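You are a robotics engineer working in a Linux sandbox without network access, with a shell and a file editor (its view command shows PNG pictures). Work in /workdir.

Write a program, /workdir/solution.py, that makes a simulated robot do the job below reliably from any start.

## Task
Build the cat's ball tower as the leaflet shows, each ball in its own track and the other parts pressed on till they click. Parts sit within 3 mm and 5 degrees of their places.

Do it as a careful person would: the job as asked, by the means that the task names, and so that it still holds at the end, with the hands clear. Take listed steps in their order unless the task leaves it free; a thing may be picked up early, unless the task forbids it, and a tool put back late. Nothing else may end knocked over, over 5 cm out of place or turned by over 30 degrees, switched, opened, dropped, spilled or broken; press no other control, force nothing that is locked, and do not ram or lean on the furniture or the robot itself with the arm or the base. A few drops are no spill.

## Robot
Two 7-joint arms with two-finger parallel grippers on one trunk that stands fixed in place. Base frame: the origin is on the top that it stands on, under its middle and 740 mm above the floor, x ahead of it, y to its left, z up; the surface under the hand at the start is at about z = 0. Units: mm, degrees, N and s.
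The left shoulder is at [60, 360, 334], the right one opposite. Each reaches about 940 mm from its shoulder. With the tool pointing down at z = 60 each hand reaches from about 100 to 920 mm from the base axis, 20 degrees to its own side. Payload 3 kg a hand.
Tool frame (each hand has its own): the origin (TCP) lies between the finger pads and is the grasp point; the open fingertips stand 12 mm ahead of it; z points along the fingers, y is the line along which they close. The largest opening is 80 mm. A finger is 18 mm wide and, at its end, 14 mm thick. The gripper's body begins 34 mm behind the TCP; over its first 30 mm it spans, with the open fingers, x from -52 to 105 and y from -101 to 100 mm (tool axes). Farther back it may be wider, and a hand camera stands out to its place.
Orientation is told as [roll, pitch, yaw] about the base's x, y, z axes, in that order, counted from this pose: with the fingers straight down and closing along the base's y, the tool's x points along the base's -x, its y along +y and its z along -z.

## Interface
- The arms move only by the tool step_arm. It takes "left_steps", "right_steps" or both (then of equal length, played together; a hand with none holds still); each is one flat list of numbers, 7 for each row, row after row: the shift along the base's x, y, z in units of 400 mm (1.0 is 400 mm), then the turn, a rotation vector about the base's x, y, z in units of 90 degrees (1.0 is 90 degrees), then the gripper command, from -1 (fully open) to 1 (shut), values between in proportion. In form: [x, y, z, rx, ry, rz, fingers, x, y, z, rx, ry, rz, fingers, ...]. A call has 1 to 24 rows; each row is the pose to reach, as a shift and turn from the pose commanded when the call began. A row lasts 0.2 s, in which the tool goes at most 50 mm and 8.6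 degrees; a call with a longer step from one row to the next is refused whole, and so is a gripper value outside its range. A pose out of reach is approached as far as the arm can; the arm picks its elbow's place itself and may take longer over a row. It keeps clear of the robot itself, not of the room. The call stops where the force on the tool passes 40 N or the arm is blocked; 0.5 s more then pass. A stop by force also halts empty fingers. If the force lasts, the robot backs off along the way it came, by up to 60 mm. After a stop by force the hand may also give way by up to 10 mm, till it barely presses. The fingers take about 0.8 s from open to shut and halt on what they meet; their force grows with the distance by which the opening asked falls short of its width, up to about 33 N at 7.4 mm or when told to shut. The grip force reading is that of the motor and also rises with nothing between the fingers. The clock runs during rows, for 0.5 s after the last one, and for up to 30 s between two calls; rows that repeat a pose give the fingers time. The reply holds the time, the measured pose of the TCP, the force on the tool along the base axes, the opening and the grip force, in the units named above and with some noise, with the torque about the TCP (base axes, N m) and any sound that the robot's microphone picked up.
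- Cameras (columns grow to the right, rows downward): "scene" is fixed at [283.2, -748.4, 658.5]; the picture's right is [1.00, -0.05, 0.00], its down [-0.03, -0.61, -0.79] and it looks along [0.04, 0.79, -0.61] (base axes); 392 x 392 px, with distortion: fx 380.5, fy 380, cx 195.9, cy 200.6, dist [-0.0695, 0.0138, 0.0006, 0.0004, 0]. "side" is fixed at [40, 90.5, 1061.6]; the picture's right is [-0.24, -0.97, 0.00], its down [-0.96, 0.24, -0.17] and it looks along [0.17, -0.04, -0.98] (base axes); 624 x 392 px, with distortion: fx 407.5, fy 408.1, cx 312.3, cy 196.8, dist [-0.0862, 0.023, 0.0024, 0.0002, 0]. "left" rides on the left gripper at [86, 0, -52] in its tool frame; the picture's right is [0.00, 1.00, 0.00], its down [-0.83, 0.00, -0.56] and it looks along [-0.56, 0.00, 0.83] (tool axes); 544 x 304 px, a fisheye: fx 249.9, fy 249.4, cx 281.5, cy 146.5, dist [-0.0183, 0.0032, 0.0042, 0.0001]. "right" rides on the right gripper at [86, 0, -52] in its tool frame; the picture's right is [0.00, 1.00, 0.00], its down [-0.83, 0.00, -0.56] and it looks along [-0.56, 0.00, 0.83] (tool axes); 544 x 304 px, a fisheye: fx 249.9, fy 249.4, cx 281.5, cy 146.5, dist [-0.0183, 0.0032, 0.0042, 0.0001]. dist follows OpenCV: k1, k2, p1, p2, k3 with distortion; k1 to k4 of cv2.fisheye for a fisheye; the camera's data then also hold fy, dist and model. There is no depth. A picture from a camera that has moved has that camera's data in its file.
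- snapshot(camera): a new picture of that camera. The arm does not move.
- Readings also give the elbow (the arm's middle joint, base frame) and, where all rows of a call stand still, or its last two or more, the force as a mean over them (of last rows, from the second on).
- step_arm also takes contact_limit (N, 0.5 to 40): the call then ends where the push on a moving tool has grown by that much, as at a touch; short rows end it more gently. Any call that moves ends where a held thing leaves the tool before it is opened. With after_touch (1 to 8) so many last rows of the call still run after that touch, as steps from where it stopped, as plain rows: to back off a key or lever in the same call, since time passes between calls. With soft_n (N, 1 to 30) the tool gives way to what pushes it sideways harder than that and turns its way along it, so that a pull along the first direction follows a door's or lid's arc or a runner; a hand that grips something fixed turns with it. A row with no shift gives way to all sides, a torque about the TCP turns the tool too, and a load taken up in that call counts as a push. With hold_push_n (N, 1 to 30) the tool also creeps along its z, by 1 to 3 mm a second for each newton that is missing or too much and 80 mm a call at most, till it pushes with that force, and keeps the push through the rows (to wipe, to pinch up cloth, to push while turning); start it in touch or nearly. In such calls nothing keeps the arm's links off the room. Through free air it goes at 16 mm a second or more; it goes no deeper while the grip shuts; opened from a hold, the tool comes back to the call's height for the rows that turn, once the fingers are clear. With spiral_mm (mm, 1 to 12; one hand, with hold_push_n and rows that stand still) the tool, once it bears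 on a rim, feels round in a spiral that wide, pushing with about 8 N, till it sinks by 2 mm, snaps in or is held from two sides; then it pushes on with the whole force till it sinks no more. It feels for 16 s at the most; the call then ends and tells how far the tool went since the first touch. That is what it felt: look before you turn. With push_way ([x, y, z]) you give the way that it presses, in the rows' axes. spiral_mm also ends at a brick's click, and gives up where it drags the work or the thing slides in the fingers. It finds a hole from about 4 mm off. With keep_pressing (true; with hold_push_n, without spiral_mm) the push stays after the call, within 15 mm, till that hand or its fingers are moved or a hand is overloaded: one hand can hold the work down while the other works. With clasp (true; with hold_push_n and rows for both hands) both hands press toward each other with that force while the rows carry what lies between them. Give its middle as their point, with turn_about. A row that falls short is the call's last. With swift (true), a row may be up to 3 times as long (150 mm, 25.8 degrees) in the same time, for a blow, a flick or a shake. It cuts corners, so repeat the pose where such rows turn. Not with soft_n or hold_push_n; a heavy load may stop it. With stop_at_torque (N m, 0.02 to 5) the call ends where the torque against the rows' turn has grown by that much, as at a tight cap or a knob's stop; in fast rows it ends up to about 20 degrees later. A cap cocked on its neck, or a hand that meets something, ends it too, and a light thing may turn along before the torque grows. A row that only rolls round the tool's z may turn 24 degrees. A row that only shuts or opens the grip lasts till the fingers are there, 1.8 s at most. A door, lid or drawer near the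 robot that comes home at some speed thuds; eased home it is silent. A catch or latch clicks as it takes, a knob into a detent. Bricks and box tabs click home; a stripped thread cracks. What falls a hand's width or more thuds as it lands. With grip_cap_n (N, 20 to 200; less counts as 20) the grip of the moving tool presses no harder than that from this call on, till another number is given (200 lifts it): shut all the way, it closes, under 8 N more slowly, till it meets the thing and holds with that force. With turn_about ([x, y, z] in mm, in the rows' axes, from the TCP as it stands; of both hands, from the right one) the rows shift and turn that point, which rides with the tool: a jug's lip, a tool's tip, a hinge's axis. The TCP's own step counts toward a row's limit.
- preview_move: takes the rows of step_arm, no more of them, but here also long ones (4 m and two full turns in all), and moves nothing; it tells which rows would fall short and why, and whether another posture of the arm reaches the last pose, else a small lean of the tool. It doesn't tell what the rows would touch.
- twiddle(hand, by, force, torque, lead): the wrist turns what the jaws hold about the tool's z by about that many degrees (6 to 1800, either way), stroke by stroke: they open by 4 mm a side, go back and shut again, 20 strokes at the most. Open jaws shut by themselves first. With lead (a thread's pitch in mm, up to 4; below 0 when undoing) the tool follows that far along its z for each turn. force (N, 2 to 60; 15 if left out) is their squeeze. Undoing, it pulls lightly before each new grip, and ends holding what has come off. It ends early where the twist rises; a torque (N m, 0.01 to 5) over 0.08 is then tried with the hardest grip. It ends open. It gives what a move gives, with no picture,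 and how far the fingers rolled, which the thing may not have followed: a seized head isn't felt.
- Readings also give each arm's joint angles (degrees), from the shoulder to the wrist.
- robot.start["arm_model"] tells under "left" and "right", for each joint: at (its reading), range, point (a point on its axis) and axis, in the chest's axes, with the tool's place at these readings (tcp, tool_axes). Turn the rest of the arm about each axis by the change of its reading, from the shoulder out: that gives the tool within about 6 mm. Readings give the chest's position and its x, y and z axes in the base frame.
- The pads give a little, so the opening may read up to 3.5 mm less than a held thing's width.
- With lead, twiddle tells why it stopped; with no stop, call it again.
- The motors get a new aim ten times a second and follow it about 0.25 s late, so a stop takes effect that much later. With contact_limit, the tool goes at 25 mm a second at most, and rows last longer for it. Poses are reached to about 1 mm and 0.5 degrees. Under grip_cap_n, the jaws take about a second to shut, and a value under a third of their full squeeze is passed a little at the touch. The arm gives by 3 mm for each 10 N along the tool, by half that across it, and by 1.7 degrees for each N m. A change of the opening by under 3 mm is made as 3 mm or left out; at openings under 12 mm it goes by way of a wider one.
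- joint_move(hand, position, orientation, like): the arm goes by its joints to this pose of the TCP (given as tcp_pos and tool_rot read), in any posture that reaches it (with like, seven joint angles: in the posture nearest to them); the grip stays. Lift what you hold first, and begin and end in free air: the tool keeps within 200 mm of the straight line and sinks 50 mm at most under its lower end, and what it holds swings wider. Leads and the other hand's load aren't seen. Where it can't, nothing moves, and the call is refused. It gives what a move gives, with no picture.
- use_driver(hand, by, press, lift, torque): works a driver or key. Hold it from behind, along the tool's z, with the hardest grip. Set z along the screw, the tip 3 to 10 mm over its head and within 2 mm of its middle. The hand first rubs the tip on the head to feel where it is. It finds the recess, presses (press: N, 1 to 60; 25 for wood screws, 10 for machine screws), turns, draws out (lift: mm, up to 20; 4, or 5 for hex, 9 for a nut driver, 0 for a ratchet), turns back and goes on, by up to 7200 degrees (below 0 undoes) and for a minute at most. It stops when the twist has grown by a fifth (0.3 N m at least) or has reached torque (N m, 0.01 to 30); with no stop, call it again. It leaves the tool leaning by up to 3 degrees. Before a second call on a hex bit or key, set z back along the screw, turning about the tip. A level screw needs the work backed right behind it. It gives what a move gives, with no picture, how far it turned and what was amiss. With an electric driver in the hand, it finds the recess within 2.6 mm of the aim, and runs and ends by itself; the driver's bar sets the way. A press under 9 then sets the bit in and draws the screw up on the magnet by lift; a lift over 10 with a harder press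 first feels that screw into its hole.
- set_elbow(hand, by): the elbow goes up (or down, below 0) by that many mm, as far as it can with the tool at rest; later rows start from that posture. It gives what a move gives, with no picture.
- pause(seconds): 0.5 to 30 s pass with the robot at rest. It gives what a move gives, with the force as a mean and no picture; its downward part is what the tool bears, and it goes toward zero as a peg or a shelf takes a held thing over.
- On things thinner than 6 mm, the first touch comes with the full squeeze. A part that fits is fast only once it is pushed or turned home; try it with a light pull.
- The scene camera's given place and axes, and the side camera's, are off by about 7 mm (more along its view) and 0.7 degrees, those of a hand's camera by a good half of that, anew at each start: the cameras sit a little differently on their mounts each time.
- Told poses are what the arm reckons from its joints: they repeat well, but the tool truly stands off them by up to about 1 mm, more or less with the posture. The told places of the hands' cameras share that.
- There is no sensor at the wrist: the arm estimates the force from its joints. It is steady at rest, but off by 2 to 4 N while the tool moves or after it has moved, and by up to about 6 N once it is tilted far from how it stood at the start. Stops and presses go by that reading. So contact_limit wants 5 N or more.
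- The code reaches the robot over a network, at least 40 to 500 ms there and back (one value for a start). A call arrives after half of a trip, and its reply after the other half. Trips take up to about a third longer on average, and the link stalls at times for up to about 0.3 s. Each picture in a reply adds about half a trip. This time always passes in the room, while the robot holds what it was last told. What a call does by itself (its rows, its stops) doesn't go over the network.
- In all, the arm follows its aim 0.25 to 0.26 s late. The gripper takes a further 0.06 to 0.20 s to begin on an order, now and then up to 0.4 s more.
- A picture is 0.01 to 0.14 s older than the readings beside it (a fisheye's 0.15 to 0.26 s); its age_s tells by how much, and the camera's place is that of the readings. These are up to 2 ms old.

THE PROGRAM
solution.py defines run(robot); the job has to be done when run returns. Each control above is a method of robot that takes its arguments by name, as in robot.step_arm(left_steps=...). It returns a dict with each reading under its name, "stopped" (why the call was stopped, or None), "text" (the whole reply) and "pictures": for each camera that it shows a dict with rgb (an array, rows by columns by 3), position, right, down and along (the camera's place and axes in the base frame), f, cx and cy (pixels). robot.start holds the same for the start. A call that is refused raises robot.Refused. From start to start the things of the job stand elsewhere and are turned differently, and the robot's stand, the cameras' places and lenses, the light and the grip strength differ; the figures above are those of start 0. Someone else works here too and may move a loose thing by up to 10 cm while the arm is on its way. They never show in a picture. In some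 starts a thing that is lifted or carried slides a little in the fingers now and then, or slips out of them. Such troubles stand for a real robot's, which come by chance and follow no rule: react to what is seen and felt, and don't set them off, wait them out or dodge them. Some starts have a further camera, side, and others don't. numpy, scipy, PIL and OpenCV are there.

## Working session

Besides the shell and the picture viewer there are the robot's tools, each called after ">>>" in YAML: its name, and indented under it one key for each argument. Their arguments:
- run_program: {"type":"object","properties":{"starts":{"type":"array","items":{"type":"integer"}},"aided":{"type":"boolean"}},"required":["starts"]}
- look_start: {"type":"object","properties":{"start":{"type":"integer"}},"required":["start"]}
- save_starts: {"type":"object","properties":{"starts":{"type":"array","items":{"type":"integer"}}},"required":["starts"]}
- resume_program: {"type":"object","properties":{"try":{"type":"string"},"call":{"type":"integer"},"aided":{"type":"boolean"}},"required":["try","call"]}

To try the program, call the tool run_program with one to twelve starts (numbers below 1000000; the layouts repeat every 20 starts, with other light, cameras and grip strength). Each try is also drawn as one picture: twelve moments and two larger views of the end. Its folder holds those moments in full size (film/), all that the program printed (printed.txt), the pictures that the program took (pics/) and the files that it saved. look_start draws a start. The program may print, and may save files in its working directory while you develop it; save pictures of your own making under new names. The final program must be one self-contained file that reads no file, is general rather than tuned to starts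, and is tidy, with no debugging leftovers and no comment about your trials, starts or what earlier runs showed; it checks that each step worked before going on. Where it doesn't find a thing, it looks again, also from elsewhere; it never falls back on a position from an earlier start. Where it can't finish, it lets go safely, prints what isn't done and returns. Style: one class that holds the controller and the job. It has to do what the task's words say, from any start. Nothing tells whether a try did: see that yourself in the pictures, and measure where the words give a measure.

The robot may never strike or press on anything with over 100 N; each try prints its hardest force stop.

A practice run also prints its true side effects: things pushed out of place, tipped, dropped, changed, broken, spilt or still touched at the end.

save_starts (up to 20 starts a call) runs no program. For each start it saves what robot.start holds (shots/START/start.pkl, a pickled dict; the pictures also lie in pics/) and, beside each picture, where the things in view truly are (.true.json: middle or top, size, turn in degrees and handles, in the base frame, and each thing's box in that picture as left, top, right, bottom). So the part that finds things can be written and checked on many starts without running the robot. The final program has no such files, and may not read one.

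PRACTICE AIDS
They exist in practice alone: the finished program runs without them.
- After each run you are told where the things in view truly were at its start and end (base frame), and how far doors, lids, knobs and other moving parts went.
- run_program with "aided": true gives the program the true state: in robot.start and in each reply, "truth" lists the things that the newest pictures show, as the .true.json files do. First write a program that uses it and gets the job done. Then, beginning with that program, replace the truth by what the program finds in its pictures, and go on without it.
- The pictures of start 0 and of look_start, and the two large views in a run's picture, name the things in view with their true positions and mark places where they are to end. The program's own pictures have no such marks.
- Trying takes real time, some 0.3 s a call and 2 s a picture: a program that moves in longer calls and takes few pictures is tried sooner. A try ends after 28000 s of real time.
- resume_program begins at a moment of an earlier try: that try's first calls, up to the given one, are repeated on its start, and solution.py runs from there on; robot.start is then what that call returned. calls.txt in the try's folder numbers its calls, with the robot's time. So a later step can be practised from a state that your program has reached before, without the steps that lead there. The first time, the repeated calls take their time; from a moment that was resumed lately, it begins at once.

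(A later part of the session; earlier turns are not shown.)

View /workdir/runs/020_start7/film.png

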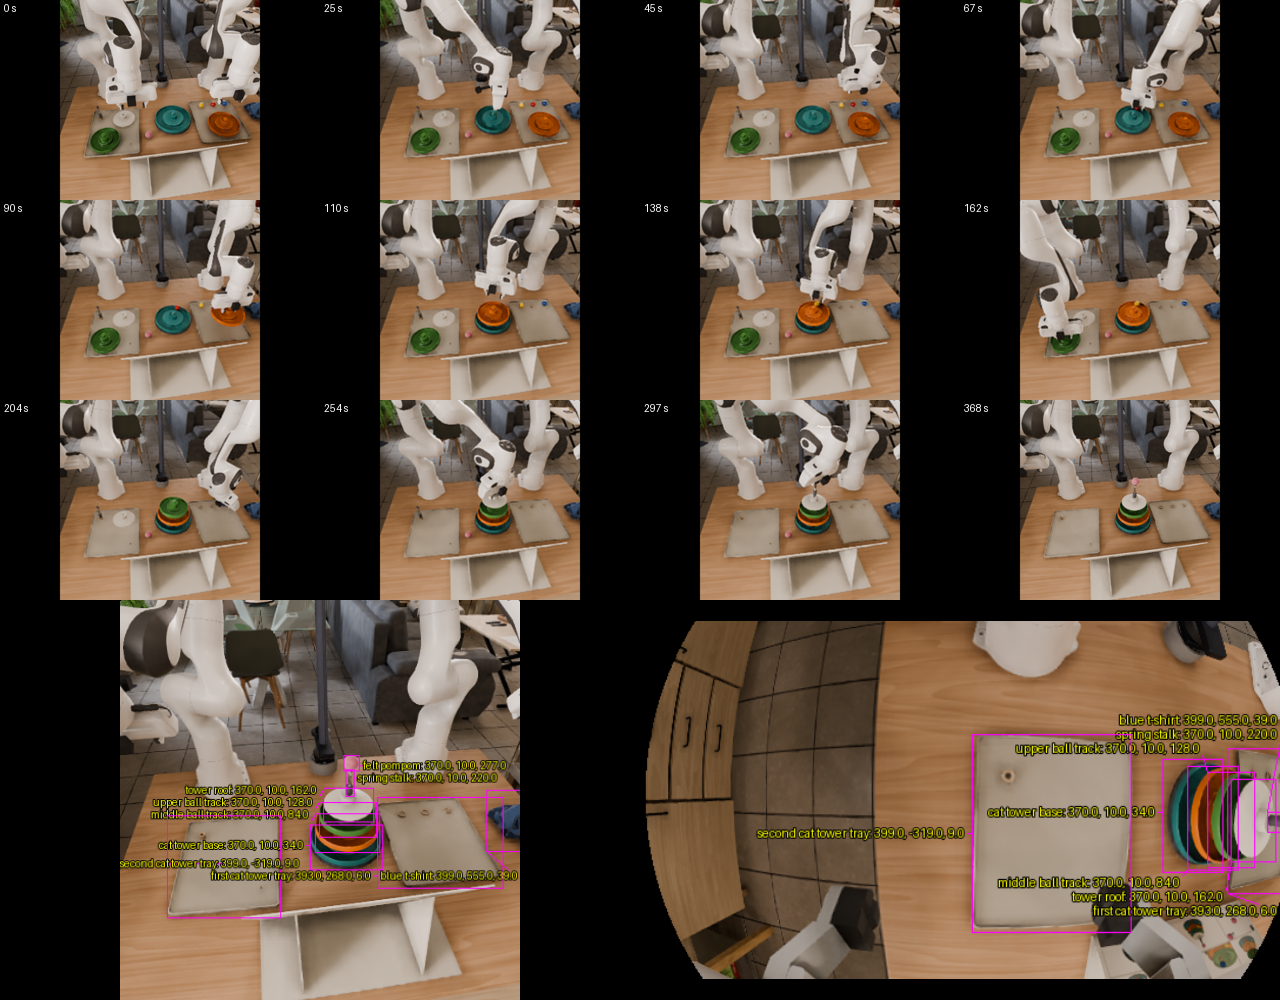

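```bash
cd /workdir && cat mk.sh && wc -l src/*.py && cat src/a_head.py src/b_motion.py
```

```text
#!/bin/bash
cd /workdir; cat src/a_head.py src/b_motion.py src/c_vision.py src/d_map.py src/e_job.py > core.py
if [ "$1" = final ]; then cp core.py solution.py; else cat core.py src/z_dev.py $1 > solution.py; fi
python3 -m py_compile solution.py && wc -l core.py
   73 src/a_head.py
  225 src/b_motion.py
  284 src/c_vision.py
  187 src/d_map.py
  304 src/e_job.py
   36 src/z_dev.py
 1109 total
"""Builds the cat's ball tower, guided by the two hand cameras.

Units are mm, degrees and N. A hand's pose is [x, y, z, yaw, pitch]; a positive pitch leans the
hand away from its camera's side. A part's place is [x, y, z, tilt about x, tilt about y] of the
middle of its foot, or of its centre if it is a ball.
"""
import cv2
import numpy as np
from scipy.ndimage import distance_transform_edt, map_coordinates
from scipy.optimize import least_squares
from scipy.spatial.transform import Rotation

SIDE = {"left": 1, "right": -1}
OTHER = {"left": "right", "right": "left"}
SHOULDER = np.array([60.0, 360.0])
UP = np.array([0.0, 0.0, 1.0, 0.0, 0.0])
CELL = 3.0
LEAFLET_WIDTH, LEAFLET_HEIGHT, LEAFLET_LEAN = 420.0, 270.0, np.radians(25)

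# Each part is a stack of convex turned pieces, each piece a list of (radius, height).
ARC = np.radians(np.linspace(-90, 90, 25))
BALL = [np.c_[16 * np.cos(ARC), 16 * np.sin(ARC)]]
FELT_ARC = np.radians(np.linspace(-62.7, 90, 22))
SHAPES = {
    "base": [[(100, 13), (100, 29.7)], [(23, 26), (23, 56)], [(11, 56), (11, 68)]],
    "orange": [[(88, 0), (88, 17.6)], [(22.5, 14), (22.5, 44)], [(11, 44), (11, 56)]],
    "green": [[(76, 0), (76, 17.6)], [(22.5, 14), (22.5, 44)], [(11, 44), (11, 56)]],
    "roof": [[(64, 5), (64, 5.8), (20, 20)], [(20, 20), (20, 36)]],
    "stalk": [[(9, 12), (9, 40)], [(7, 87), (7, 93)], [(3, 93), (3, 103)], [(4, 40), (4, 87)]],
    "pompom": [np.c_[18 * np.cos(FELT_ARC), 18 * np.sin(FELT_ARC)]],
    "red": BALL, "yellow": BALL, "blue": BALL,
}
SHAPES = {name: [np.array(piece, float) for piece in pieces] for name, pieces in SHAPES.items()}
BALLS = ("red", "yellow", "blue")
SPHERES = BALLS + ("pompom",)
# Sections (radius, height) by which a part is first spotted.
SECTIONS = {
    "base": [(100, 24)], "orange": [(88, 12)], "green": [(76, 12)], "roof": [(64, 6)],
    "stalk": [(10, 22), (10, 30), (8, 91)], "pompom": [(18, 0)],
    "red": [(16, 0)], "yellow": [(16, 0)], "blue": [(16, 0)],
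}
# Hue and its half width, and the saturations over which a pixel comes to count as the colour.
COLOURS = {
    "base": (180, 30, 0.07, 0.22), "green": (231, 27, 0.08, 0.22), "blue": (129, 27, 0.08, 0.22),
    "pompom": (16, 30, 0.03, 0.11), "red": (-4, 13, 0.25, 0.45), "orange": (-30, 22, 0.20, 0.32),
    "yellow": (-70, 18, 0.12, 0.24),
}
# The leaflet's order, and each part's height when it lies loose and when it is on the tower.
STEPS = ("red", "orange", "yellow", "green", "blue", "roof", "stalk", "pompom")
LOOSE = {"base": 0, "orange": 4, "green": 4, "roof": 4, "stalk": 6, "pompom": 18, "red": 20, "yellow": 20, "blue": 20}
SEAT = {"base": 0, "orange": 56, "green": 100, "roof": 144, "stalk": 168, "pompom": 276.3,
        "red": 33, "yellow": 77, "blue": 121}
CHANNEL = {"red": 80.0, "yellow": 66.0, "blue": 53.5}
# Where a part is gripped (height over its origin), its width there, the opening to come with,
# and the pitches that suit it.
GRIPS = {
    "orange": (32, 44, 64, (0, 10, 20)), "green": (32, 44, 64, (0, 10, 20)),
    "roof": (33, 39, 58, (0, 10, 20, 30, 40)), "stalk": (91, 13, 44, (20, 30, 40, 50)),
    "pompom": (2, 34, 46, (0, 10, 20, 30, 40, 50)),
    **{ball: (7, 31, 52, (0, 10, 20, 30, 40, 50)) for ball in BALLS},
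}
PARK = (370, 450, 380, 0, 34)
OUTLOOKS = ((335, 290, 400, 0, 17), (450, 330, 400, 0, 34), (340, 130, 420, -50, 20), (420, 470, 380, 20, 34))
# Boxes (x from, x to, y from, y to, z from, z to) round the hand, in its tool frame.
HAND_BOXES = np.array([
    (-23, 23, -103, 103, -70, -34), (-32, 32, -103, 103, -112, -70), (-52, -25, -19, 19, -85, -45),
    (68, 105, -28, 28, -84, -42), (30, 70, -10, 10, -100, -62), (-50, 50, -95, 95, -160, -112),
    (-65, 65, -65, 65, -275, -160)], float)


class TowerBuilder:
    """Controller and job."""

    def __init__(self, robot):
        self.robot = robot
        self.readings = dict(robot.start)
        self.attitude = {hand: np.array(self.reading(hand, "tool_rot")[[2, 1]]) for hand in SIDE}
        self.opening = {hand: 80.0 for hand in SIDE}
        self.mount = {hand: np.zeros(6) for hand in SIDE}
        self.grid = np.dstack(np.meshgrid(np.arange(90, 730, CELL), np.arange(-660, 660, CELL), indexing="ij"))
        self.rims = self.heaps = np.full(self.grid.shape[:2], 999.0)
        self.leaflet = None
        self.hand_cloud = self.box_cloud(HAND_BOXES, 13)
        self.at = {}
        self.built = ["base"]
        self.measured_by = None
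        self.load = None
        self.home = None
        self.worker = "left"
        self.clicks = 0
        self.doubts = []

    # ------------------------------------------------------------------ robot

    def call(self, control, **arguments):
        reply = getattr(self.robot, control)(**arguments)
        if control != "preview_move":
            self.readings.update(reply)
        self.clicks += any("heard" in line and ("snap" in line or "click" in line) for line in reply["text"].splitlines())
        return reply

    def reading(self, hand, name):
        return np.array(self.readings[f"{hand}_{name}"], float)

    def pose(self, hand):
        return np.r_[self.reading(hand, "tcp_pos"), self.attitude[hand]]

    def measured_axes(self, hand):
        return Rotation.from_euler("xyz", self.reading(hand, "tool_rot"), degrees=True).as_matrix() * [-1, 1, -1]

    def rows(self, hand, poses):
        """The argument of step_arm or preview_move that leads a hand through poses."""
        position, axes = self.reading(hand, "tcp_pos"), self.measured_axes(hand)
        rows = [np.r_[(pose[:3] - position) / 400, Rotation.from_matrix(self.axes(pose) @ axes.T).as_rotvec(degrees=True) / 90,
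                      1 - self.opening[hand] / 40] for pose in poses]
        return {f"{hand}_steps": np.concatenate(rows).tolist()}

    def stay(self, hand, count=1, **options):
        """Rows that move nothing but the fingers."""
        row = [0.0] * 6 + [1 - self.opening[hand] / 40]
        return self.call("step_arm", **{f"{hand}_steps": row * count}, **options)

    def jaws(self, hand, opening):
        self.opening[hand] = float(opening)
        self.stay(hand)
        return float(self.reading(hand, "grip_width"))

    def glide(self, hand, goal, step=44.0, touch=None):
        """An eased straight move with rows of at most step mm. Returns whether it ended at a touch."""
        if self.load is not None and self.load["hand"] == hand:
            step = min(step, 30.0)
        part = 0
        while part < 1:
            start = self.pose(hand)
            span = goal - start
            need = max(np.linalg.norm(span[:3]) / step, np.hypot(*span[3:]) / 7.8, 1e-6)
            part = min(1.0, 20 / need)
            count = int(np.ceil(need * part - 1e-9)) + (2 if step > 10 and need > 1 else 0)
            index = np.arange(1, count + 1)
            pace = np.cumsum(np.minimum(np.minimum(index, index[::-1]), 3 if step > 10 else 1))
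            poses = [start + span * part * done for done in np.r_[pace, pace[-1]] / pace[-1]]
            stopped = self.call("step_arm", **self.rows(hand, poses), **({"contact_limit": touch} if touch else {}))["stopped"]
            reached = min([start] + poses, key=lambda pose: np.linalg.norm(self.axes(pose) - self.measured_axes(hand)))
            self.attitude[hand] = (reached if stopped else poses[-1])[3:]
            self.check_load(hand)
            if stopped and touch and "left the tool" not in stopped:
                return True
            if stopped and "left the tool" not in stopped:
                raise RuntimeError(f"the {hand} arm was stopped: {stopped}")
            if stopped:
                part = 0
            elif np.linalg.norm(self.reading(hand, "tcp_pos") - poses[-1][:3]) > 8:
                self.attitude[hand] = reached[3:]
                raise RuntimeError(f"the {hand} arm fell short")
        return False

    def shift(self, hand, rise, step=4.0):
        """A slow move straight up."""
        self.glide(hand, self.pose(hand) + rise * UP, step)

    def check_load(self, hand):
        """Follows the held part, and notices when the fingers have lost it."""
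        if self.load is None or self.load["hand"] != hand:
            return
        name = self.load["name"]
        if self.reading(hand, "grip_width") < self.load["width"] - 7:
            self.load = None
            raise RuntimeError(f"the {name} part slipped out of the fingers")
        self.at[name] = self.carried(self.reading(hand, "tcp_pos"), self.measured_axes(hand))

    def hold(self, hand, name, place):
        """Notes how a part sits in the hand."""
        axes = self.measured_axes(hand)
        self.load = {"hand": hand, "name": name, "width": float(self.reading(hand, "grip_width")),
                     "offset": (place[:3] - self.reading(hand, "tcp_pos")) @ axes, "axis": self.tilt(place)[:, 2] @ axes}
        self.at[name] = place

    def carried(self, position, axes):
        """The held part's place for a position and axes of the tool."""
        axis = UP[:3] if self.load["name"] in BALLS else axes @ self.load["axis"]
        lean = np.degrees(np.arccos(np.clip(axis[2], -1, 1))) / max(np.hypot(axis[0], axis[1]), 1e-9)
        return np.r_[position + axes @ self.load["offset"], -axis[1] * lean, axis[0] * lean]

    def bringing(self, point, yaw, pitch):
        """The pose that puts the held part's origin at a point."""
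        pose = np.r_[point[:3], yaw, pitch]
        pose[:3] -= self.axes(pose) @ self.load["offset"]
        return pose

    # ------------------------------------------------------------------ planning

    @staticmethod
    def box_cloud(boxes, spacing):
        clouds = []
        for box in boxes:
            ticks = [np.linspace(low, high, int((high - low) / spacing) + 2) for low, high in box.reshape(3, 2)]
            points = np.stack(np.meshgrid(*ticks), -1).reshape(-1, 3)
            clouds.append(points[((points == box[::2]) | (points == box[1::2])).any(1)])
        return np.concatenate(clouds)

    def room(self, hand, points, ignore=()):
        """How far points are from everything but the table, the cloth and the ignored parts."""
        other = OTHER[hand]
        boxes = np.vstack([HAND_BOXES, self.finger_boxes(self.opening[other])])
        gaps = [self.leaflet_gap(points), self.stand_gap(points), self.map_gap(points, self.rims, 12) + 2,
                self.box_gap((points - self.reading(other, "tcp_pos")) @ self.measured_axes(other), boxes) - 30]
        for name, place in self.at.items():
            if name not in ignore and np.linalg.norm(points[:, :2] - place[:2], axis=1).min() < 170:
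                gaps.append(self.part_gap(points, name, place))
        return np.min(gaps)

    def clearance(self, hand, pose, opening=None, working_on=()):
        """The room round a hand and its load. Fingers and load may touch the parts that it is working on."""
        axes = self.axes(pose)
        held = (self.load["name"],) if self.load is not None and self.load["hand"] == hand else ()
        if opening is None:
            opening = self.load["width"] if held else self.opening[hand]
        body = pose[:3] + self.hand_cloud @ axes.T
        near = pose[:3] + self.box_cloud(self.finger_boxes(opening), 8) @ axes.T
        if held:
            place = self.carried(pose[:3], axes)
            cloud = np.concatenate([self.rings(piece[::1 + len(piece) // 6], 24) for piece in SHAPES[held[0]]])
            near = np.vstack([near, place[:3] + cloud @ self.tilt(place).T])
        return min(self.room(hand, body, held), self.room(hand, near, held + tuple(working_on)), body[:, 2].min() - 4)

    def cloth_gap(self, pose):
        return self.map_gap(pose[:3] + self.hand_cloud @ self.axes(pose).T, self.heaps, 130).min()

    @staticmethod
    def bearing(hand, point):
        """Direction and distance of a point from the hand's shoulder."""
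        x, y = point[:2] - SHOULDER * [1, SIDE[hand]]
        return np.degrees(np.arctan2(y, x)), np.hypot(x, y)

    def strain(self, hand, pose):
        """How awkward a pose is for the arm."""
        wrist = pose[:3] - 210 * self.axes(pose)[:, 2]
        twist = abs(pose[3] - self.bearing(hand, pose)[0] / 2)
        return 0.08 * twist + 0.3 * max(twist - 100, 0) + 0.12 * abs(pose[4]) + 0.3 * max(300 - self.bearing(hand, wrist)[1], 0)

    def attitudes(self, hand, point, pitches, spacing=15):
        """Pairs of yaw and pitch for work at a point, the easiest first."""
        ahead = spacing * np.round(self.bearing(hand, point)[0] / spacing)
        pairs = [(ahead + turn, pitch) for turn in np.arange(-150, 151, spacing) for pitch in pitches]
        return sorted(pairs, key=lambda pair: self.strain(hand, np.r_[point[:2], 0, pair]))

    def route(self, hand, goal):
        """Waypoints: straight up, across at the lowest clear height, straight down."""
        start = self.pose(hand)
        for height in np.arange(min(start[2], goal[2]), 470, 30):
            first, second = (np.r_[pose[:2], max(pose[2], height), pose[3:]] for pose in (start, goal))
            count = 3 + int(np.linalg.norm(second[:3] - first[:3]) / 25 + np.linalg.norm(second[3:] - first[3:]) / 12)
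            if all(self.clearance(hand, pose) > 18 and self.cloth_gap(pose) > 10 for pose in np.linspace(first, second, count)):
                break
        return [first, second, goal]

    def in_reach(self, hand, waypoints):
        poses, before = [], self.pose(hand)
        for pose in waypoints:
            count = 1 + int(np.linalg.norm(pose[:3] - before[:3]) / 150 + np.linalg.norm(pose[3:] - before[3:]) / 50)
            poses += list(np.linspace(before, pose, count + 1)[1:])
            before = pose
        return "short" not in self.call("preview_move", **self.rows(hand, poses[-24:]))["text"]

    def follow(self, hand, waypoints):
        for pose in waypoints:
            if np.linalg.norm(pose - self.pose(hand)) > 1.5:
                self.glide(hand, pose)

    def approach(self, hand, goals, beyond=(), tries=24):
        """Goes to the first goal that the arm reaches, along with the heights beyond it. Returns that goal."""
        for goal in goals[:tries]:
            if self.clearance(hand, goal) < 8:
                continue
            path = self.route(hand, goal)
            outward = (path[0] + path[1]) / 2 + [90, 0, 0, 0, 0]
            for waypoints in (path, [path[0], outward] + path[1:]):
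                if waypoints is not path and (self.bearing(hand, outward)[1] > 380 or self.clearance(hand, outward) < 25):
                    continue
                if self.in_reach(hand, waypoints + [goal + rise * UP for rise in beyond]):
                    self.follow(hand, waypoints)
                    return goal
        raise RuntimeError(f"the {hand} arm finds no way")

    def travel(self, hand, goal):
        if np.linalg.norm(goal - self.pose(hand)) > 5:
            self.approach(hand, [goal])

    def park(self, hand):
        pose = np.multiply(PARK, [1, SIDE[hand], 1, SIDE[hand], 1])
        if self.load is not None and self.load["hand"] == hand:
            pose[4] = self.attitude[hand][1]
        self.travel(hand, pose)

    def make_room(self, hand):
        """Gets the other hand out of the way."""
        self.park(OTHER[hand])
```

```bash
cd /workdir && cat src/c_vision.py src/d_map.py
```

```text
    # ------------------------------------------------------------------ geometry

    @staticmethod
    def axes(pose):
        """Tool axes (as columns) of a pose."""
        turn = Rotation.from_euler("yz", [pose[4], pose[3]], degrees=True)
        return turn.as_matrix() * [-1, 1, -1]

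    @staticmethod
    def tilt(place):
        """Axes (as columns) of a part at a place."""
        return Rotation.from_rotvec([place[3], place[4], 0], degrees=True).as_matrix()

    @staticmethod
    def finger_boxes(opening):
        inner = opening / 2
        boxes = [(-9, 9, inner, inner + 14, -9, 12), (-11, 11, inner + 4, inner + 28, -36, -9)]
        return np.array(boxes + [(a, b, -d, -c, e, f) for a, b, c, d, e, f in boxes], float)

    @staticmethod
    def box_gap(points, boxes):
        """Distance of each point from the nearest box."""
        points = points[..., None, :]
        outside = np.maximum(np.maximum(boxes[:, ::2] - points, points - boxes[:, 1::2]), 0)
        return np.linalg.norm(outside, axis=-1).min(-1)

    @staticmethod
    def piece_gap(points, piece):
        """Distance of points, given in a part's own frame, from one of its pieces."""
        height = points[..., 2]
        across = np.hypot(points[..., 0], points[..., 1]) - np.interp(height, piece[:, 1], piece[:, 0])
        along = np.maximum(piece[0, 1] - height, height - piece[-1, 1])
        outside = np.hypot(np.maximum(across, 0), np.maximum(along, 0))
        return outside + np.minimum(np.maximum(across, along), 0)

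    def part_gap(self, points, name, place):
        local = (points - place[:3]) @ self.tilt(place)
        return np.min([self.piece_gap(local, piece) for piece in SHAPES[name]], axis=0)

    @staticmethod
    def stand_gap(points):
        """Distance from the feet of the robot's arms and trunk."""
        x, y = points[..., 0], np.abs(points[..., 1])
        return np.minimum(np.hypot(x - 45, y - SHOULDER[1]) - 88, np.hypot(x, y) - 70)

    @staticmethod
    def rings(piece, count):
        angle = np.linspace(0, 2 * np.pi, count, endpoint=False)
        return np.concatenate([np.c_[r * np.cos(angle), r * np.sin(angle), np.full(count, z)]
                               for r, z in piece])

    # ------------------------------------------------------------------ pictures

    def look(self, hand):
        """A picture from a hand's camera, with where the hands stood."""
        picture = self.call("snapshot", camera=hand)["pictures"][hand]
        hands = []
        for each in SIDE:
            boxes = self.finger_boxes(self.reading(each, "grip_width"))
            if each != hand:
                boxes = np.vstack([boxes, HAND_BOXES])
            hands.append((self.reading(each, "tcp_pos"), self.measured_axes(each), boxes))
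        return self.make_view(hand, picture, hands)

    @staticmethod
    def make_view(hand, picture, hands):
        rgb = cv2.GaussianBlur(np.asarray(picture["rgb"], np.float32), (0, 0), 0.6)
        light = cv2.GaussianBlur(np.asarray(picture["rgb"], np.float32) ** 1.8, (0, 0), 0.6)
        total = rgb.sum(2) + 10
        chroma = ((rgb[..., 0] - rgb[..., 1]) / total - 0.03) + 1j * ((rgb[..., 2] - rgb[..., 1]) / total + 0.03)
        return {"hand": hand, "rgb": rgb, "light": light, "chroma": chroma, "fields": {}, "hands": hands,
                "position": np.array(picture["position"], float),
                "axes": np.array([picture["right"], picture["down"], picture["along"]], float),
                "focal": np.array([picture["f"], picture["fy"]]), "dist": np.array(picture["dist"], float),
                "centre": np.array([picture["cx"], picture["cy"]])}

    def eye(self, view):
        """Where the camera truly stood."""
        return view["position"] + self.mount[view["hand"]][:3] @ view["axes"]

    def project(self, view, points, mount=None):
        """Pixel coordinates of points in the base frame."""
        mount = self.mount[view["hand"]] if mount is None else mount
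        local = (points - view["position"]) @ view["axes"].T - mount[:3]
        local = local @ Rotation.from_rotvec(mount[3:], degrees=True).as_matrix()
        off_axis = np.maximum(np.hypot(local[..., 0], local[..., 1]), 1e-9)
        angle = np.arctan2(off_axis, local[..., 2])
        bent = angle * np.polyval(np.r_[view["dist"][::-1], 1], np.minimum(angle, 1.4) ** 2)
        return view["centre"] + view["focal"] * local[..., :2] * (bent / off_axis)[..., None]

    @staticmethod
    def in_frame(view, pixels, margin=2):
        height, width = view["rgb"].shape[:2]
        inside = (pixels >= margin) & (pixels <= np.array([width, height]) - 1 - margin)
        return inside.all(-1) & (np.linalg.norm((pixels - view["centre"]) / view["focal"], axis=-1) < 1.04)

    @staticmethod
    def sample(image, pixels):
        where = [pixels[..., 1], pixels[..., 0]]
        if image.ndim == 2:
            return map_coordinates(image, where, order=1, mode="nearest")
        return np.stack([map_coordinates(image[..., k], where, order=1, mode="nearest") for k in range(3)], -1)

    @staticmethod
    def field(view, name):
        """An image that is higher by about 1 on the part than around it."""
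        if name not in view["fields"]:
            rgb, saturation = view["rgb"], np.abs(view["chroma"])
            if name == "roof":
                field = 3.5 * np.log(rgb.min(2) + 25)
            elif name == "stalk":
                field = -2 * np.log(rgb.max(2) + 15) - 5 * np.clip(saturation - 0.04, 0, 0.3)
            else:
                hue, width, low, high = COLOURS[name]
                off_hue = np.abs(np.angle(view["chroma"] * np.exp(-1j * np.radians(hue)), deg=True))
                field = np.clip((saturation - low) / (high - low), 0, 1) * np.clip(3 - 2.5 * off_hue / width, 0, 1)
                if name == "pompom":
                    field *= cv2.erode(np.clip((0.42 - saturation) / 0.1, 0, 1), np.ones((5, 5), np.uint8))
            view["fields"][name] = field.astype(np.float32)
        return view["fields"][name]

    def unhidden(self, view, points, scene):
        """Which points the camera sees past the hands and the parts in the scene."""
        eye = self.eye(view)
        reach = np.linalg.norm(points - eye, axis=1)
        steps = np.minimum(np.arange(4, reach.max(), 3.0), reach[:, None] - 25)
        rays = points[:, None] + (steps / reach[:, None])[..., None] * (eye - points)[:, None]
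        seen = np.ones(len(points), bool)
        for position, axes, boxes in view["hands"]:
            seen &= self.box_gap((rays - position) @ axes, boxes).min(1) > 2
        for name, place in scene.items():
            seen &= self.part_gap(rays, name, place).min(1) > 1
        return seen

    def outline(self, view, name, place, scene):
        """Points on the part's silhouette, in its own frame, with their pixels and outward normals."""
        eye = (self.eye(view) - place[:3]) @ self.tilt(place)
        found = []
        for piece in SHAPES[name][:3]:
            cloud = self.rings(piece, 120 if len(piece) < 5 else 48)
            ahead = cloud.mean(0) - eye
            frame = np.linalg.svd(ahead[None])[2]
            local = (cloud - eye) @ frame.T
            flat = local[:, 1:] / np.abs(local[:, :1])
            order = cv2.convexHull(flat.astype(np.float32), returnPoints=False).ravel()
            loop = cloud[np.r_[order, order[0]]]
            pixels = self.project(view, place[:3] + loop @ self.tilt(place).T)
            run = np.r_[0, np.cumsum(np.linalg.norm(np.diff(pixels, axis=0), axis=1))]
            at = np.linspace(0, run[-1], int(np.clip(run[-1] / 1.5, 16, 160)), endpoint=False)
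            points = np.stack([np.interp(at, run, loop[:, k]) for k in range(3)], 1)
            pixels = self.project(view, place[:3] + points @ self.tilt(place).T)
            normals = (np.roll(pixels, -1, 0) - np.roll(pixels, 1, 0))[:, ::-1] * [1, -1]
            normals /= np.linalg.norm(normals, axis=1, keepdims=True) + 1e-9
            normals *= np.sign(np.sum(normals * (pixels - pixels.mean(0))))
            sight = (points - eye) / np.linalg.norm(points - eye, axis=1, keepdims=True)
            line = points[:, None] + np.arange(-130, 130, 2.0)[:, None] * sight[:, None]
            free = self.in_frame(view, pixels, 4)
            for other in SHAPES[name]:
                if other is not piece:
                    free &= self.piece_gap(line, other).min(1) > 0.8
            found.append(np.c_[points, pixels, normals][free])
        found = np.concatenate(found)
        if len(found):
            rest = {other: at for other, at in scene.items() if other != name}
            found = found[self.unhidden(view, place[:3] + found[:, :3] @ self.tilt(place).T, rest)]
        return found[:, :3], found[:, 3:5], found[:, 5:]

    def edges(self, view, name, place, scene, reach):
        """The part's border in the picture, sought within reach pixels of its outline."""
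        points, pixels, normals = self.outline(view, name, place, scene)
        steps = np.arange(-reach - 3, reach + 3.1, 0.5)
        track = pixels[:, None] + steps[:, None] * normals[:, None]
        level = self.sample(self.field(view, name), track)
        beyond = (level[:, 8:-4] + level[:, 10:-2]) / 2
        score = (level[:, 2:-10] + level[:, 4:-8]) / 2 - beyond
        if name in SPHERES:
            # A sheen can wash the colour out at the border, so any sharp step counts a little.
            tone = np.log(self.sample(view["rgb"], track) + 25)
            step = np.linalg.norm(tone[:, 3:-9] - tone[:, 9:-3], axis=2)
            score = 6 * step * np.clip(0.35 + score, 0, 1) * (1 - 0.8 * beyond)
        best = np.argmax(np.sqrt(np.maximum(score, 0)) * (1 - 0.4 * (steps[6:-6] / reach) ** 2), axis=1)
        rows = np.arange(len(points))
        near = track[rows[:, None], best[:, None] + np.arange(1, 12)]
        colour = self.sample(view["light"], near)
        change = colour[:, 1] - colour[:, -2]
        good = score[rows, best] > 0.35
        if name in COLOURS:
            shade = colour[:, 1] + colour[:, -2]
            shade /= np.linalg.norm(shade, axis=1, keepdims=True) + 1e-9
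            change -= 0.7 * shade * np.sum(change * shade, axis=1, keepdims=True)
            inward = pixels[:, None] - np.arange(2, 15 + reach, 2)[:, None] * normals[:, None]
            good &= self.sample(self.field(view, name), inward).max(1, initial=0) > 0.3
        else:
            good &= self.sample(np.abs(view["chroma"]), near[:, 1]) < 0.11
        slope = np.maximum(-np.diff(np.sum(colour * change[:, None], axis=2), axis=1), 0) ** 2
        shift = steps[best + 6] + slope @ np.arange(-2.25, 2.3, 0.5) / (slope.sum(1) + 1e-9)
        return points[good], (pixels + shift[:, None] * normals)[good], normals[good], len(points)

    def fit(self, views, guesses, slack, reaches=(8, 4, 2, 2), calibrate=False):
        """Fits parts to their borders in the views.

        slack holds each part's prior spread per coordinate. Returns the places and, for each part, the
        least share of its visible outline that lies on its border in any view that shows it."""
        names = list(guesses)
        pairs = [(v, k) for v in range(len(views)) for k in range(len(names))]
        spread = np.concatenate([slack[name] for name in names] + [
            np.full(3 * len(views), 0.4), np.full(len(pairs), 0.35), [3, 3, 4.5, 0.3, 0.3, 0.3] if calibrate else []])
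        cuts = np.cumsum([5 * len(names), 3 * len(views), len(pairs)])
        start = np.array([guesses[name] for name in names], float)

        def unpack(state):
            moves, shifts, swells, mount = np.split(state * spread, cuts)
            return start + moves.reshape(-1, 5), shifts.reshape(-1, 3), swells, mount if calibrate else None

        def misses(state, borders):
            places, shifts, swells, mount = unpack(state)
            for (v, k), swell, (points, pixels, normals, _) in zip(pairs, swells, borders):
                world = places[k, :3] + shifts[v] + points @ self.tilt(places[k]).T
                yield np.sum((self.project(views[v], world, mount) - pixels) * normals, axis=1) + swell - 0.2

        def residuals(state, borders, scale):
            robust = [np.sign(miss) * scale * np.sqrt(np.log1p((miss / scale) ** 2)) * 4 * np.sqrt(30 / (len(miss) + 30))
                      for miss in misses(state, borders)]
            return np.concatenate(robust + [state])

        state = np.zeros(len(spread))
        for reach in reaches:
            places, _, _, mount = unpack(state)
            if calibrate and state.any():
                self.mount[views[0]["hand"]] = mount
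            scene = {**self.at, **dict(zip(names, places))}
            borders = [self.edges(views[v], names[k], places[k], scene, reach) for v, k in pairs]
            state = least_squares(residuals, state, args=(borders, reach / 4), max_nfev=12).x
        places, _, _, mount = unpack(state)
        if calibrate:
            self.mount[views[0]["hand"]] = mount
        shares = {name: [] for name in names}
        for (_, k), miss, border in zip(pairs, misses(state, borders), borders):
            if border[3] >= 12:
                shares[names[k]].append(np.sum(np.abs(miss) < 1) / border[3])
        return dict(zip(names, places)), {name: min(share, default=0) for name, share in shares.items()}

    def plan_view(self, view, height):
        """Pixels of the table's grid at a height, and which of its cells the picture shows."""
        if "clear" not in view:
            clear = np.ones(view["rgb"].shape[:2], np.uint8)
            for position, axes, boxes in view["hands"]:
                for box in boxes:
                    corners = np.stack(np.meshgrid(box[:2], box[2:4], box[4:]), -1).reshape(-1, 3) @ axes.T + position
                    if ((corners - view["position"]) @ view["axes"][2]).min() > 5:
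                        cv2.fillConvexPoly(clear, cv2.convexHull(self.project(view, corners).astype(np.int32)), 0)
            view["clear"] = cv2.erode(clear, np.ones((7, 7), np.uint8)).astype(np.float32)
        pixels = self.project(view, np.dstack([self.grid, np.full(self.grid.shape[:2], height)]))
        return pixels, self.in_frame(view, pixels) & (self.sample(view["clear"], pixels) > 0.5)

    def spots(self, view, name, origin, count=5):
        """The likeliest places of a standing part: where it differs from what lies all round it."""
        responses = []
        for radius, height in SECTIONS[name]:
            pixels, shown = self.plan_view(view, origin + height)
            level = self.sample(self.field(view, name), pixels) * shown
            span = np.arange(-int(radius / CELL) - 4, int(radius / CELL) + 5) * CELL
            offset = span[:, None] + 1j * span
            inner = (np.abs(offset) <= radius - 1) & (np.abs(offset) > radius - 12)
            outer = (np.abs(offset) > radius + 2) & (np.abs(offset) <= radius + 10)

            def mean_over(zone):
                kernel = zone.astype(np.float32) / zone.sum()
                weight = cv2.filter2D(shown.astype(np.float32), -1, kernel, borderType=cv2.BORDER_CONSTANT)
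                total = cv2.filter2D(level, -1, kernel, borderType=cv2.BORDER_CONSTANT)
                return total / np.maximum(weight, 0.01), weight > 0.6

            sectors = []
            for way in np.exp(2j * np.pi * np.arange(8) / 8):
                sector = np.abs(np.angle(offset / way)) <= np.pi / 8
                inside, seen_inside = mean_over(inner & sector if radius > 20 else inner)
                outside, seen_outside = mean_over(outer & sector)
                sectors.append(np.where(seen_inside & seen_outside, np.tanh(inside - outside), 0.1))
            responses.append(np.average(np.sort(sectors, axis=0), axis=0, weights=[2, 3, 3, 2, 1, 1, 1, 1]))
        score = np.mean(responses, axis=0)
        ground = np.dstack([self.grid, np.zeros(score.shape)])
        score[(self.leaflet_gap(ground) < 5) | (self.stand_gap(ground) < 0)] = 0
        peaks = (score >= cv2.dilate(score, np.ones((9, 9), np.uint8))) & (score > 0.15)
        return [np.r_[xy, origin, 0, 0] for xy in self.grid[peaks][np.argsort(-score[peaks])[:count]]]

    # ------------------------------------------------------------------ surroundings

    def map_surroundings(self, views):
        """Finds the leaflet's front edge, the rims of the trays and any heap of cloth."""
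        rims, heaps, fronts = np.zeros(self.grid.shape[:2], bool), np.zeros(self.grid.shape[:2], bool), []
        for view in views:
            pixels, shown = self.plan_view(view, 4)
            ground = np.dstack([self.grid, np.full(shown.shape, 4.0)])
            covered = np.zeros(view["rgb"].shape[:2], np.uint8)
            for name, place in self.at.items():
                cloud = np.concatenate([self.rings(piece + [5, 0], 24) for piece in SHAPES[name]])
                cloud = place[:3] + np.vstack([cloud, cloud * [1, 1, 0]]) @ self.tilt(place).T
                cv2.fillConvexPoly(covered, cv2.convexHull(self.project(view, cloud).astype(np.int32)), 1)
            shown &= (self.sample(covered, pixels) == 0) & (self.stand_gap(ground) > 0)
            shown &= self.grid[..., 1] * SIDE[view["hand"]] > -120
            warmth = self.sample(np.real(view["chroma"] * np.exp(1j * np.radians(40))), pixels)
            warmth = cv2.GaussianBlur(warmth, (0, 0), 1.0)
            trusted = cv2.erode(shown.astype(np.uint8), np.ones((5, 5), np.uint8)) > 0
            forward, sideways = np.gradient(warmth)
            steep = np.hypot(forward, sideways)
            wood = np.percentile(warmth[shown], 65)
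            border = trusted & (steep > 0.11 * wood + 0.002) & (steep >= 0.8 * cv2.dilate(steep, np.ones((3, 3), np.uint8)))
            border &= cv2.erode(warmth, np.ones((5, 5), np.uint8)) < 0.5 * wood
            rims |= border
            brightness = self.sample(view["rgb"].min(2), pixels)
            pale_beyond = np.roll(brightness, -4, 0) > 1.15 * np.roll(brightness, 4, 0)
            fronts.append(self.grid[border & (-forward > 0.9 * steep) & pale_beyond & (self.grid[..., 0] > 380)])
            cold = (shown & (warmth < -0.06)).astype(np.uint8)
            heaps |= cv2.morphologyEx(cold, cv2.MORPH_OPEN, np.ones((15, 15), np.uint8)) > 0
        self.rims, self.heaps = (CELL * distance_transform_edt(~cells) if cells.any() else np.full(cells.shape, 999.0)
                                 for cells in (rims, heaps))
        fronts = np.concatenate(fronts)
        best = []
        for angle in np.radians(np.arange(-20, 20.1, 1.0)):
            depth = fronts @ [np.cos(angle), np.sin(angle)]
            for edge in np.arange(380, 720, 2.0):
                on_line = np.abs(depth - edge) < 3.5
                if on_line.sum() > len(best):
                    best, line = fronts[on_line], (angle, edge)
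        if len(best) < 40:
            return False
        ahead = np.array([np.cos(line[0]), np.sin(line[0])])
        along = np.array([-ahead[1], ahead[0]])
        ends = np.percentile(best @ along, [2, 98])
        self.leaflet = (ahead, along, line[1], ends.mean(), max(np.ptp(ends) / 2, LEAFLET_WIDTH - np.ptp(ends) / 2) + 10)
        return True

    def leaflet_gap(self, points):
        """Distance from the leaflet, which leans back from its front edge."""
        if self.leaflet is None:
            return np.full(points.shape[:-1], np.inf)
        ahead, along, edge, middle, half = self.leaflet
        face = (edge - points[..., :2] @ ahead) * np.cos(LEAFLET_LEAN) + points[..., 2] * np.sin(LEAFLET_LEAN)
        return np.max([face, np.abs(points[..., :2] @ along - middle) - half, points[..., 2] - LEAFLET_HEIGHT], axis=0)

    def map_gap(self, points, distances, height):
        """Distance from the mapped things of a height."""
        cells = np.clip(np.rint((points[:, :2] - self.grid[0, 0]) / CELL).astype(int), 0, np.array(distances.shape) - 1)
        return np.hypot(np.maximum(distances[cells[:, 0], cells[:, 1]] - 3, 0), np.maximum(points[:, 2] - height, 0))

    # ------------------------------------------------------------------ finding parts

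    def filled(self, view, name, place):
        """Whether the inside of the part's outline has the part's look."""
        _, pixels, normals = self.outline(view, name, place, self.at)
        inner = pixels - 3 * normals if name not in SPHERES else (pixels + self.project(view, place[:3])) / 2
        if name in COLOURS:
            return np.mean(self.sample(self.field(view, name), inner)) > 0.4
        return np.mean(self.sample(np.abs(view["chroma"]), inner) < 0.11) > 0.6

    def confirm(self, views, name, guess, slack=(10, 10, 3, 0.05, 0.05), reaches=(8, 4, 2, 2)):
        """The part's place near a guess, or None if the pictures don't show it there."""
        places, shares = self.fit(views, {name: guess}, {name: slack}, reaches)
        needed = 0.78 if name in SPHERES + ("stalk",) else 0.6
        if shares[name] >= needed and self.filled(views[-1], name, places[name]):
            return places[name]
        return None

    def spot(self, view, name, height):
        """The part's place anywhere in the view, near the given height, or None."""
        known = [self.at[name]] if name in self.at else []
        for guess in known + self.spots(view, name, height):
            if name == "pompom" and any(np.linalg.norm(guess[:3] - self.at[ball][:3]) < 22 for ball in BALLS if ball in self.at):
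                continue
            place = self.confirm([view], name, guess)
            if place is not None and abs(place[2] - height) < 9:
                return place
        return None

    def outlook(self, hand, pose):
        """Takes a picture from one of the high poses, given for the left hand."""
        self.travel(hand, np.multiply(pose, [1, SIDE[hand], 1, SIDE[hand], 1]))
        return self.look(hand)

    def search(self, name, height):
        """Looks for a part from one high pose after the other."""
        first = "left" if self.at.pop(name, np.zeros(2))[1] > 0 else "right"
        for pose in OUTLOOKS:
            for hand in (first, OTHER[first]):
                if self.load is None or self.load["hand"] != hand:
                    self.make_room(hand)
                    place = self.spot(self.outlook(hand, pose), name, height)
                    if place is not None:
                        self.at[name] = place
                        return place
        raise RuntimeError(f"the {name} part is nowhere to be seen")

    def survey(self):
        """Finds the parts and the surroundings, and calibrates both hand cameras on the base."""
        for hand in SIDE:
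            self.glide(hand, np.maximum(self.pose(hand), [-np.inf, -np.inf, 400, -np.inf, -np.inf]))
        views = {hand: self.outlook(hand, OUTLOOKS[0]) for hand in SIDE}
        self.map_surroundings(views.values())
        for name in ("base",) + STEPS:
            found = [(hand, self.spot(view, name, LOOSE[name])) for hand, view in views.items()]
            found = [(place[1] * SIDE[hand], place) for hand, place in found if place is not None]
            if found:
                self.at[name] = max(found, key=lambda each: each[0])[1]
        if not self.map_surroundings(views.values()):
            views.update({hand + " again": self.outlook(hand, OUTLOOKS[1]) for hand in SIDE})
        for hand in ("right", "left"):
            self.attempt(f"calibrating the {hand} camera", self.calibrate, hand, views[hand])
        self.map_surroundings(views.values())

    def calibrate(self, hand, overview):
        """Works out how the camera sits on its mount, from views of the base from opposite sides."""
        self.mount[hand] = np.zeros(6)
        base = self.at["base"] if "base" in self.at else self.search("base", 0)
        self.make_room(hand)
        views = []
        for yaw in (60, -80) if hand == "left" else (-60, 80):
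            self.approach(hand, [np.r_[base[:2], 150, yaw + turn, pitch] for pitch in (4, 15) for turn in (0, -20, 20)])
            views.append(self.look(hand))
            seen = self.spot(views[-1], "base", 0)
            if seen is None:
                self.search("base", 0)
                raise RuntimeError("the base isn't where it was")
            if np.linalg.norm(seen[:2] - base[:2]) > 25:
                self.at["base"] = seen
                raise RuntimeError("the base has moved")
        for chosen in ([overview] + views, views):
            self.mount[hand] = np.zeros(6)
            places, shares = self.fit(chosen, {"base": base * [1, 1, 0, 0, 0]}, {"base": (30, 30, 0.2, 0.05, 0.05)},
                                      (16, 8, 4, 2, 2), calibrate=True)
            if shares["base"] > 0.7:
                self.at["base"], self.measured_by = places["base"], hand
                return
        raise RuntimeError("the views of the base don't agree")

    def top(self):
        """The tower's highest wide part."""
        return [name for name in self.built if name not in SPHERES + ("stalk",)][-1]

    def tower_is(self, place, hand):
        """Notes where a hand has seen the tower's axis."""
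        shift = np.r_[place[:2] - self.at["base"][:2], 0, 0, 0]
        for name in self.built:
            self.at[name] = self.at[name] + shift if name in BALLS else np.r_[place[:2], SEAT[name], 0, 0]
        self.measured_by = hand

    def find_tower(self, view):
        """Updates the tower's place from a view; tells whether the view showed it."""
        top = self.top()
        place = self.confirm([view], top, self.at[top], (10, 10, 0.5, 0.05, 0.05))
        if place is None:
            tower = {name: self.at.pop(name) for name in self.built}
            place = self.spot(view, top, SEAT[top])
            self.at.update(tower)
        if place is not None:
            self.tower_is(place, view["hand"])
        return place is not None

    def view_tower(self, hand):
        """Measures the tower from close above with a free hand. Returns the view."""
        self.make_room(hand)
        for _ in range(4):
            before = self.at["base"][:2]
            height = SEAT[self.top()] + (150 if "stalk" not in self.built else 190)
            self.approach(hand, [np.r_[before, height, yaw, pitch] for yaw, pitch in self.attitudes(hand, before, (5, 20))])
            view = self.look(hand)
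            if not self.find_tower(view):
                if not any(self.find_tower(self.outlook(hand, pose)) for pose in OUTLOOKS):
                    break
            elif np.linalg.norm(self.at["base"][:2] - before) < 15:
                return view
        raise RuntimeError("the tower isn't to be seen")
```

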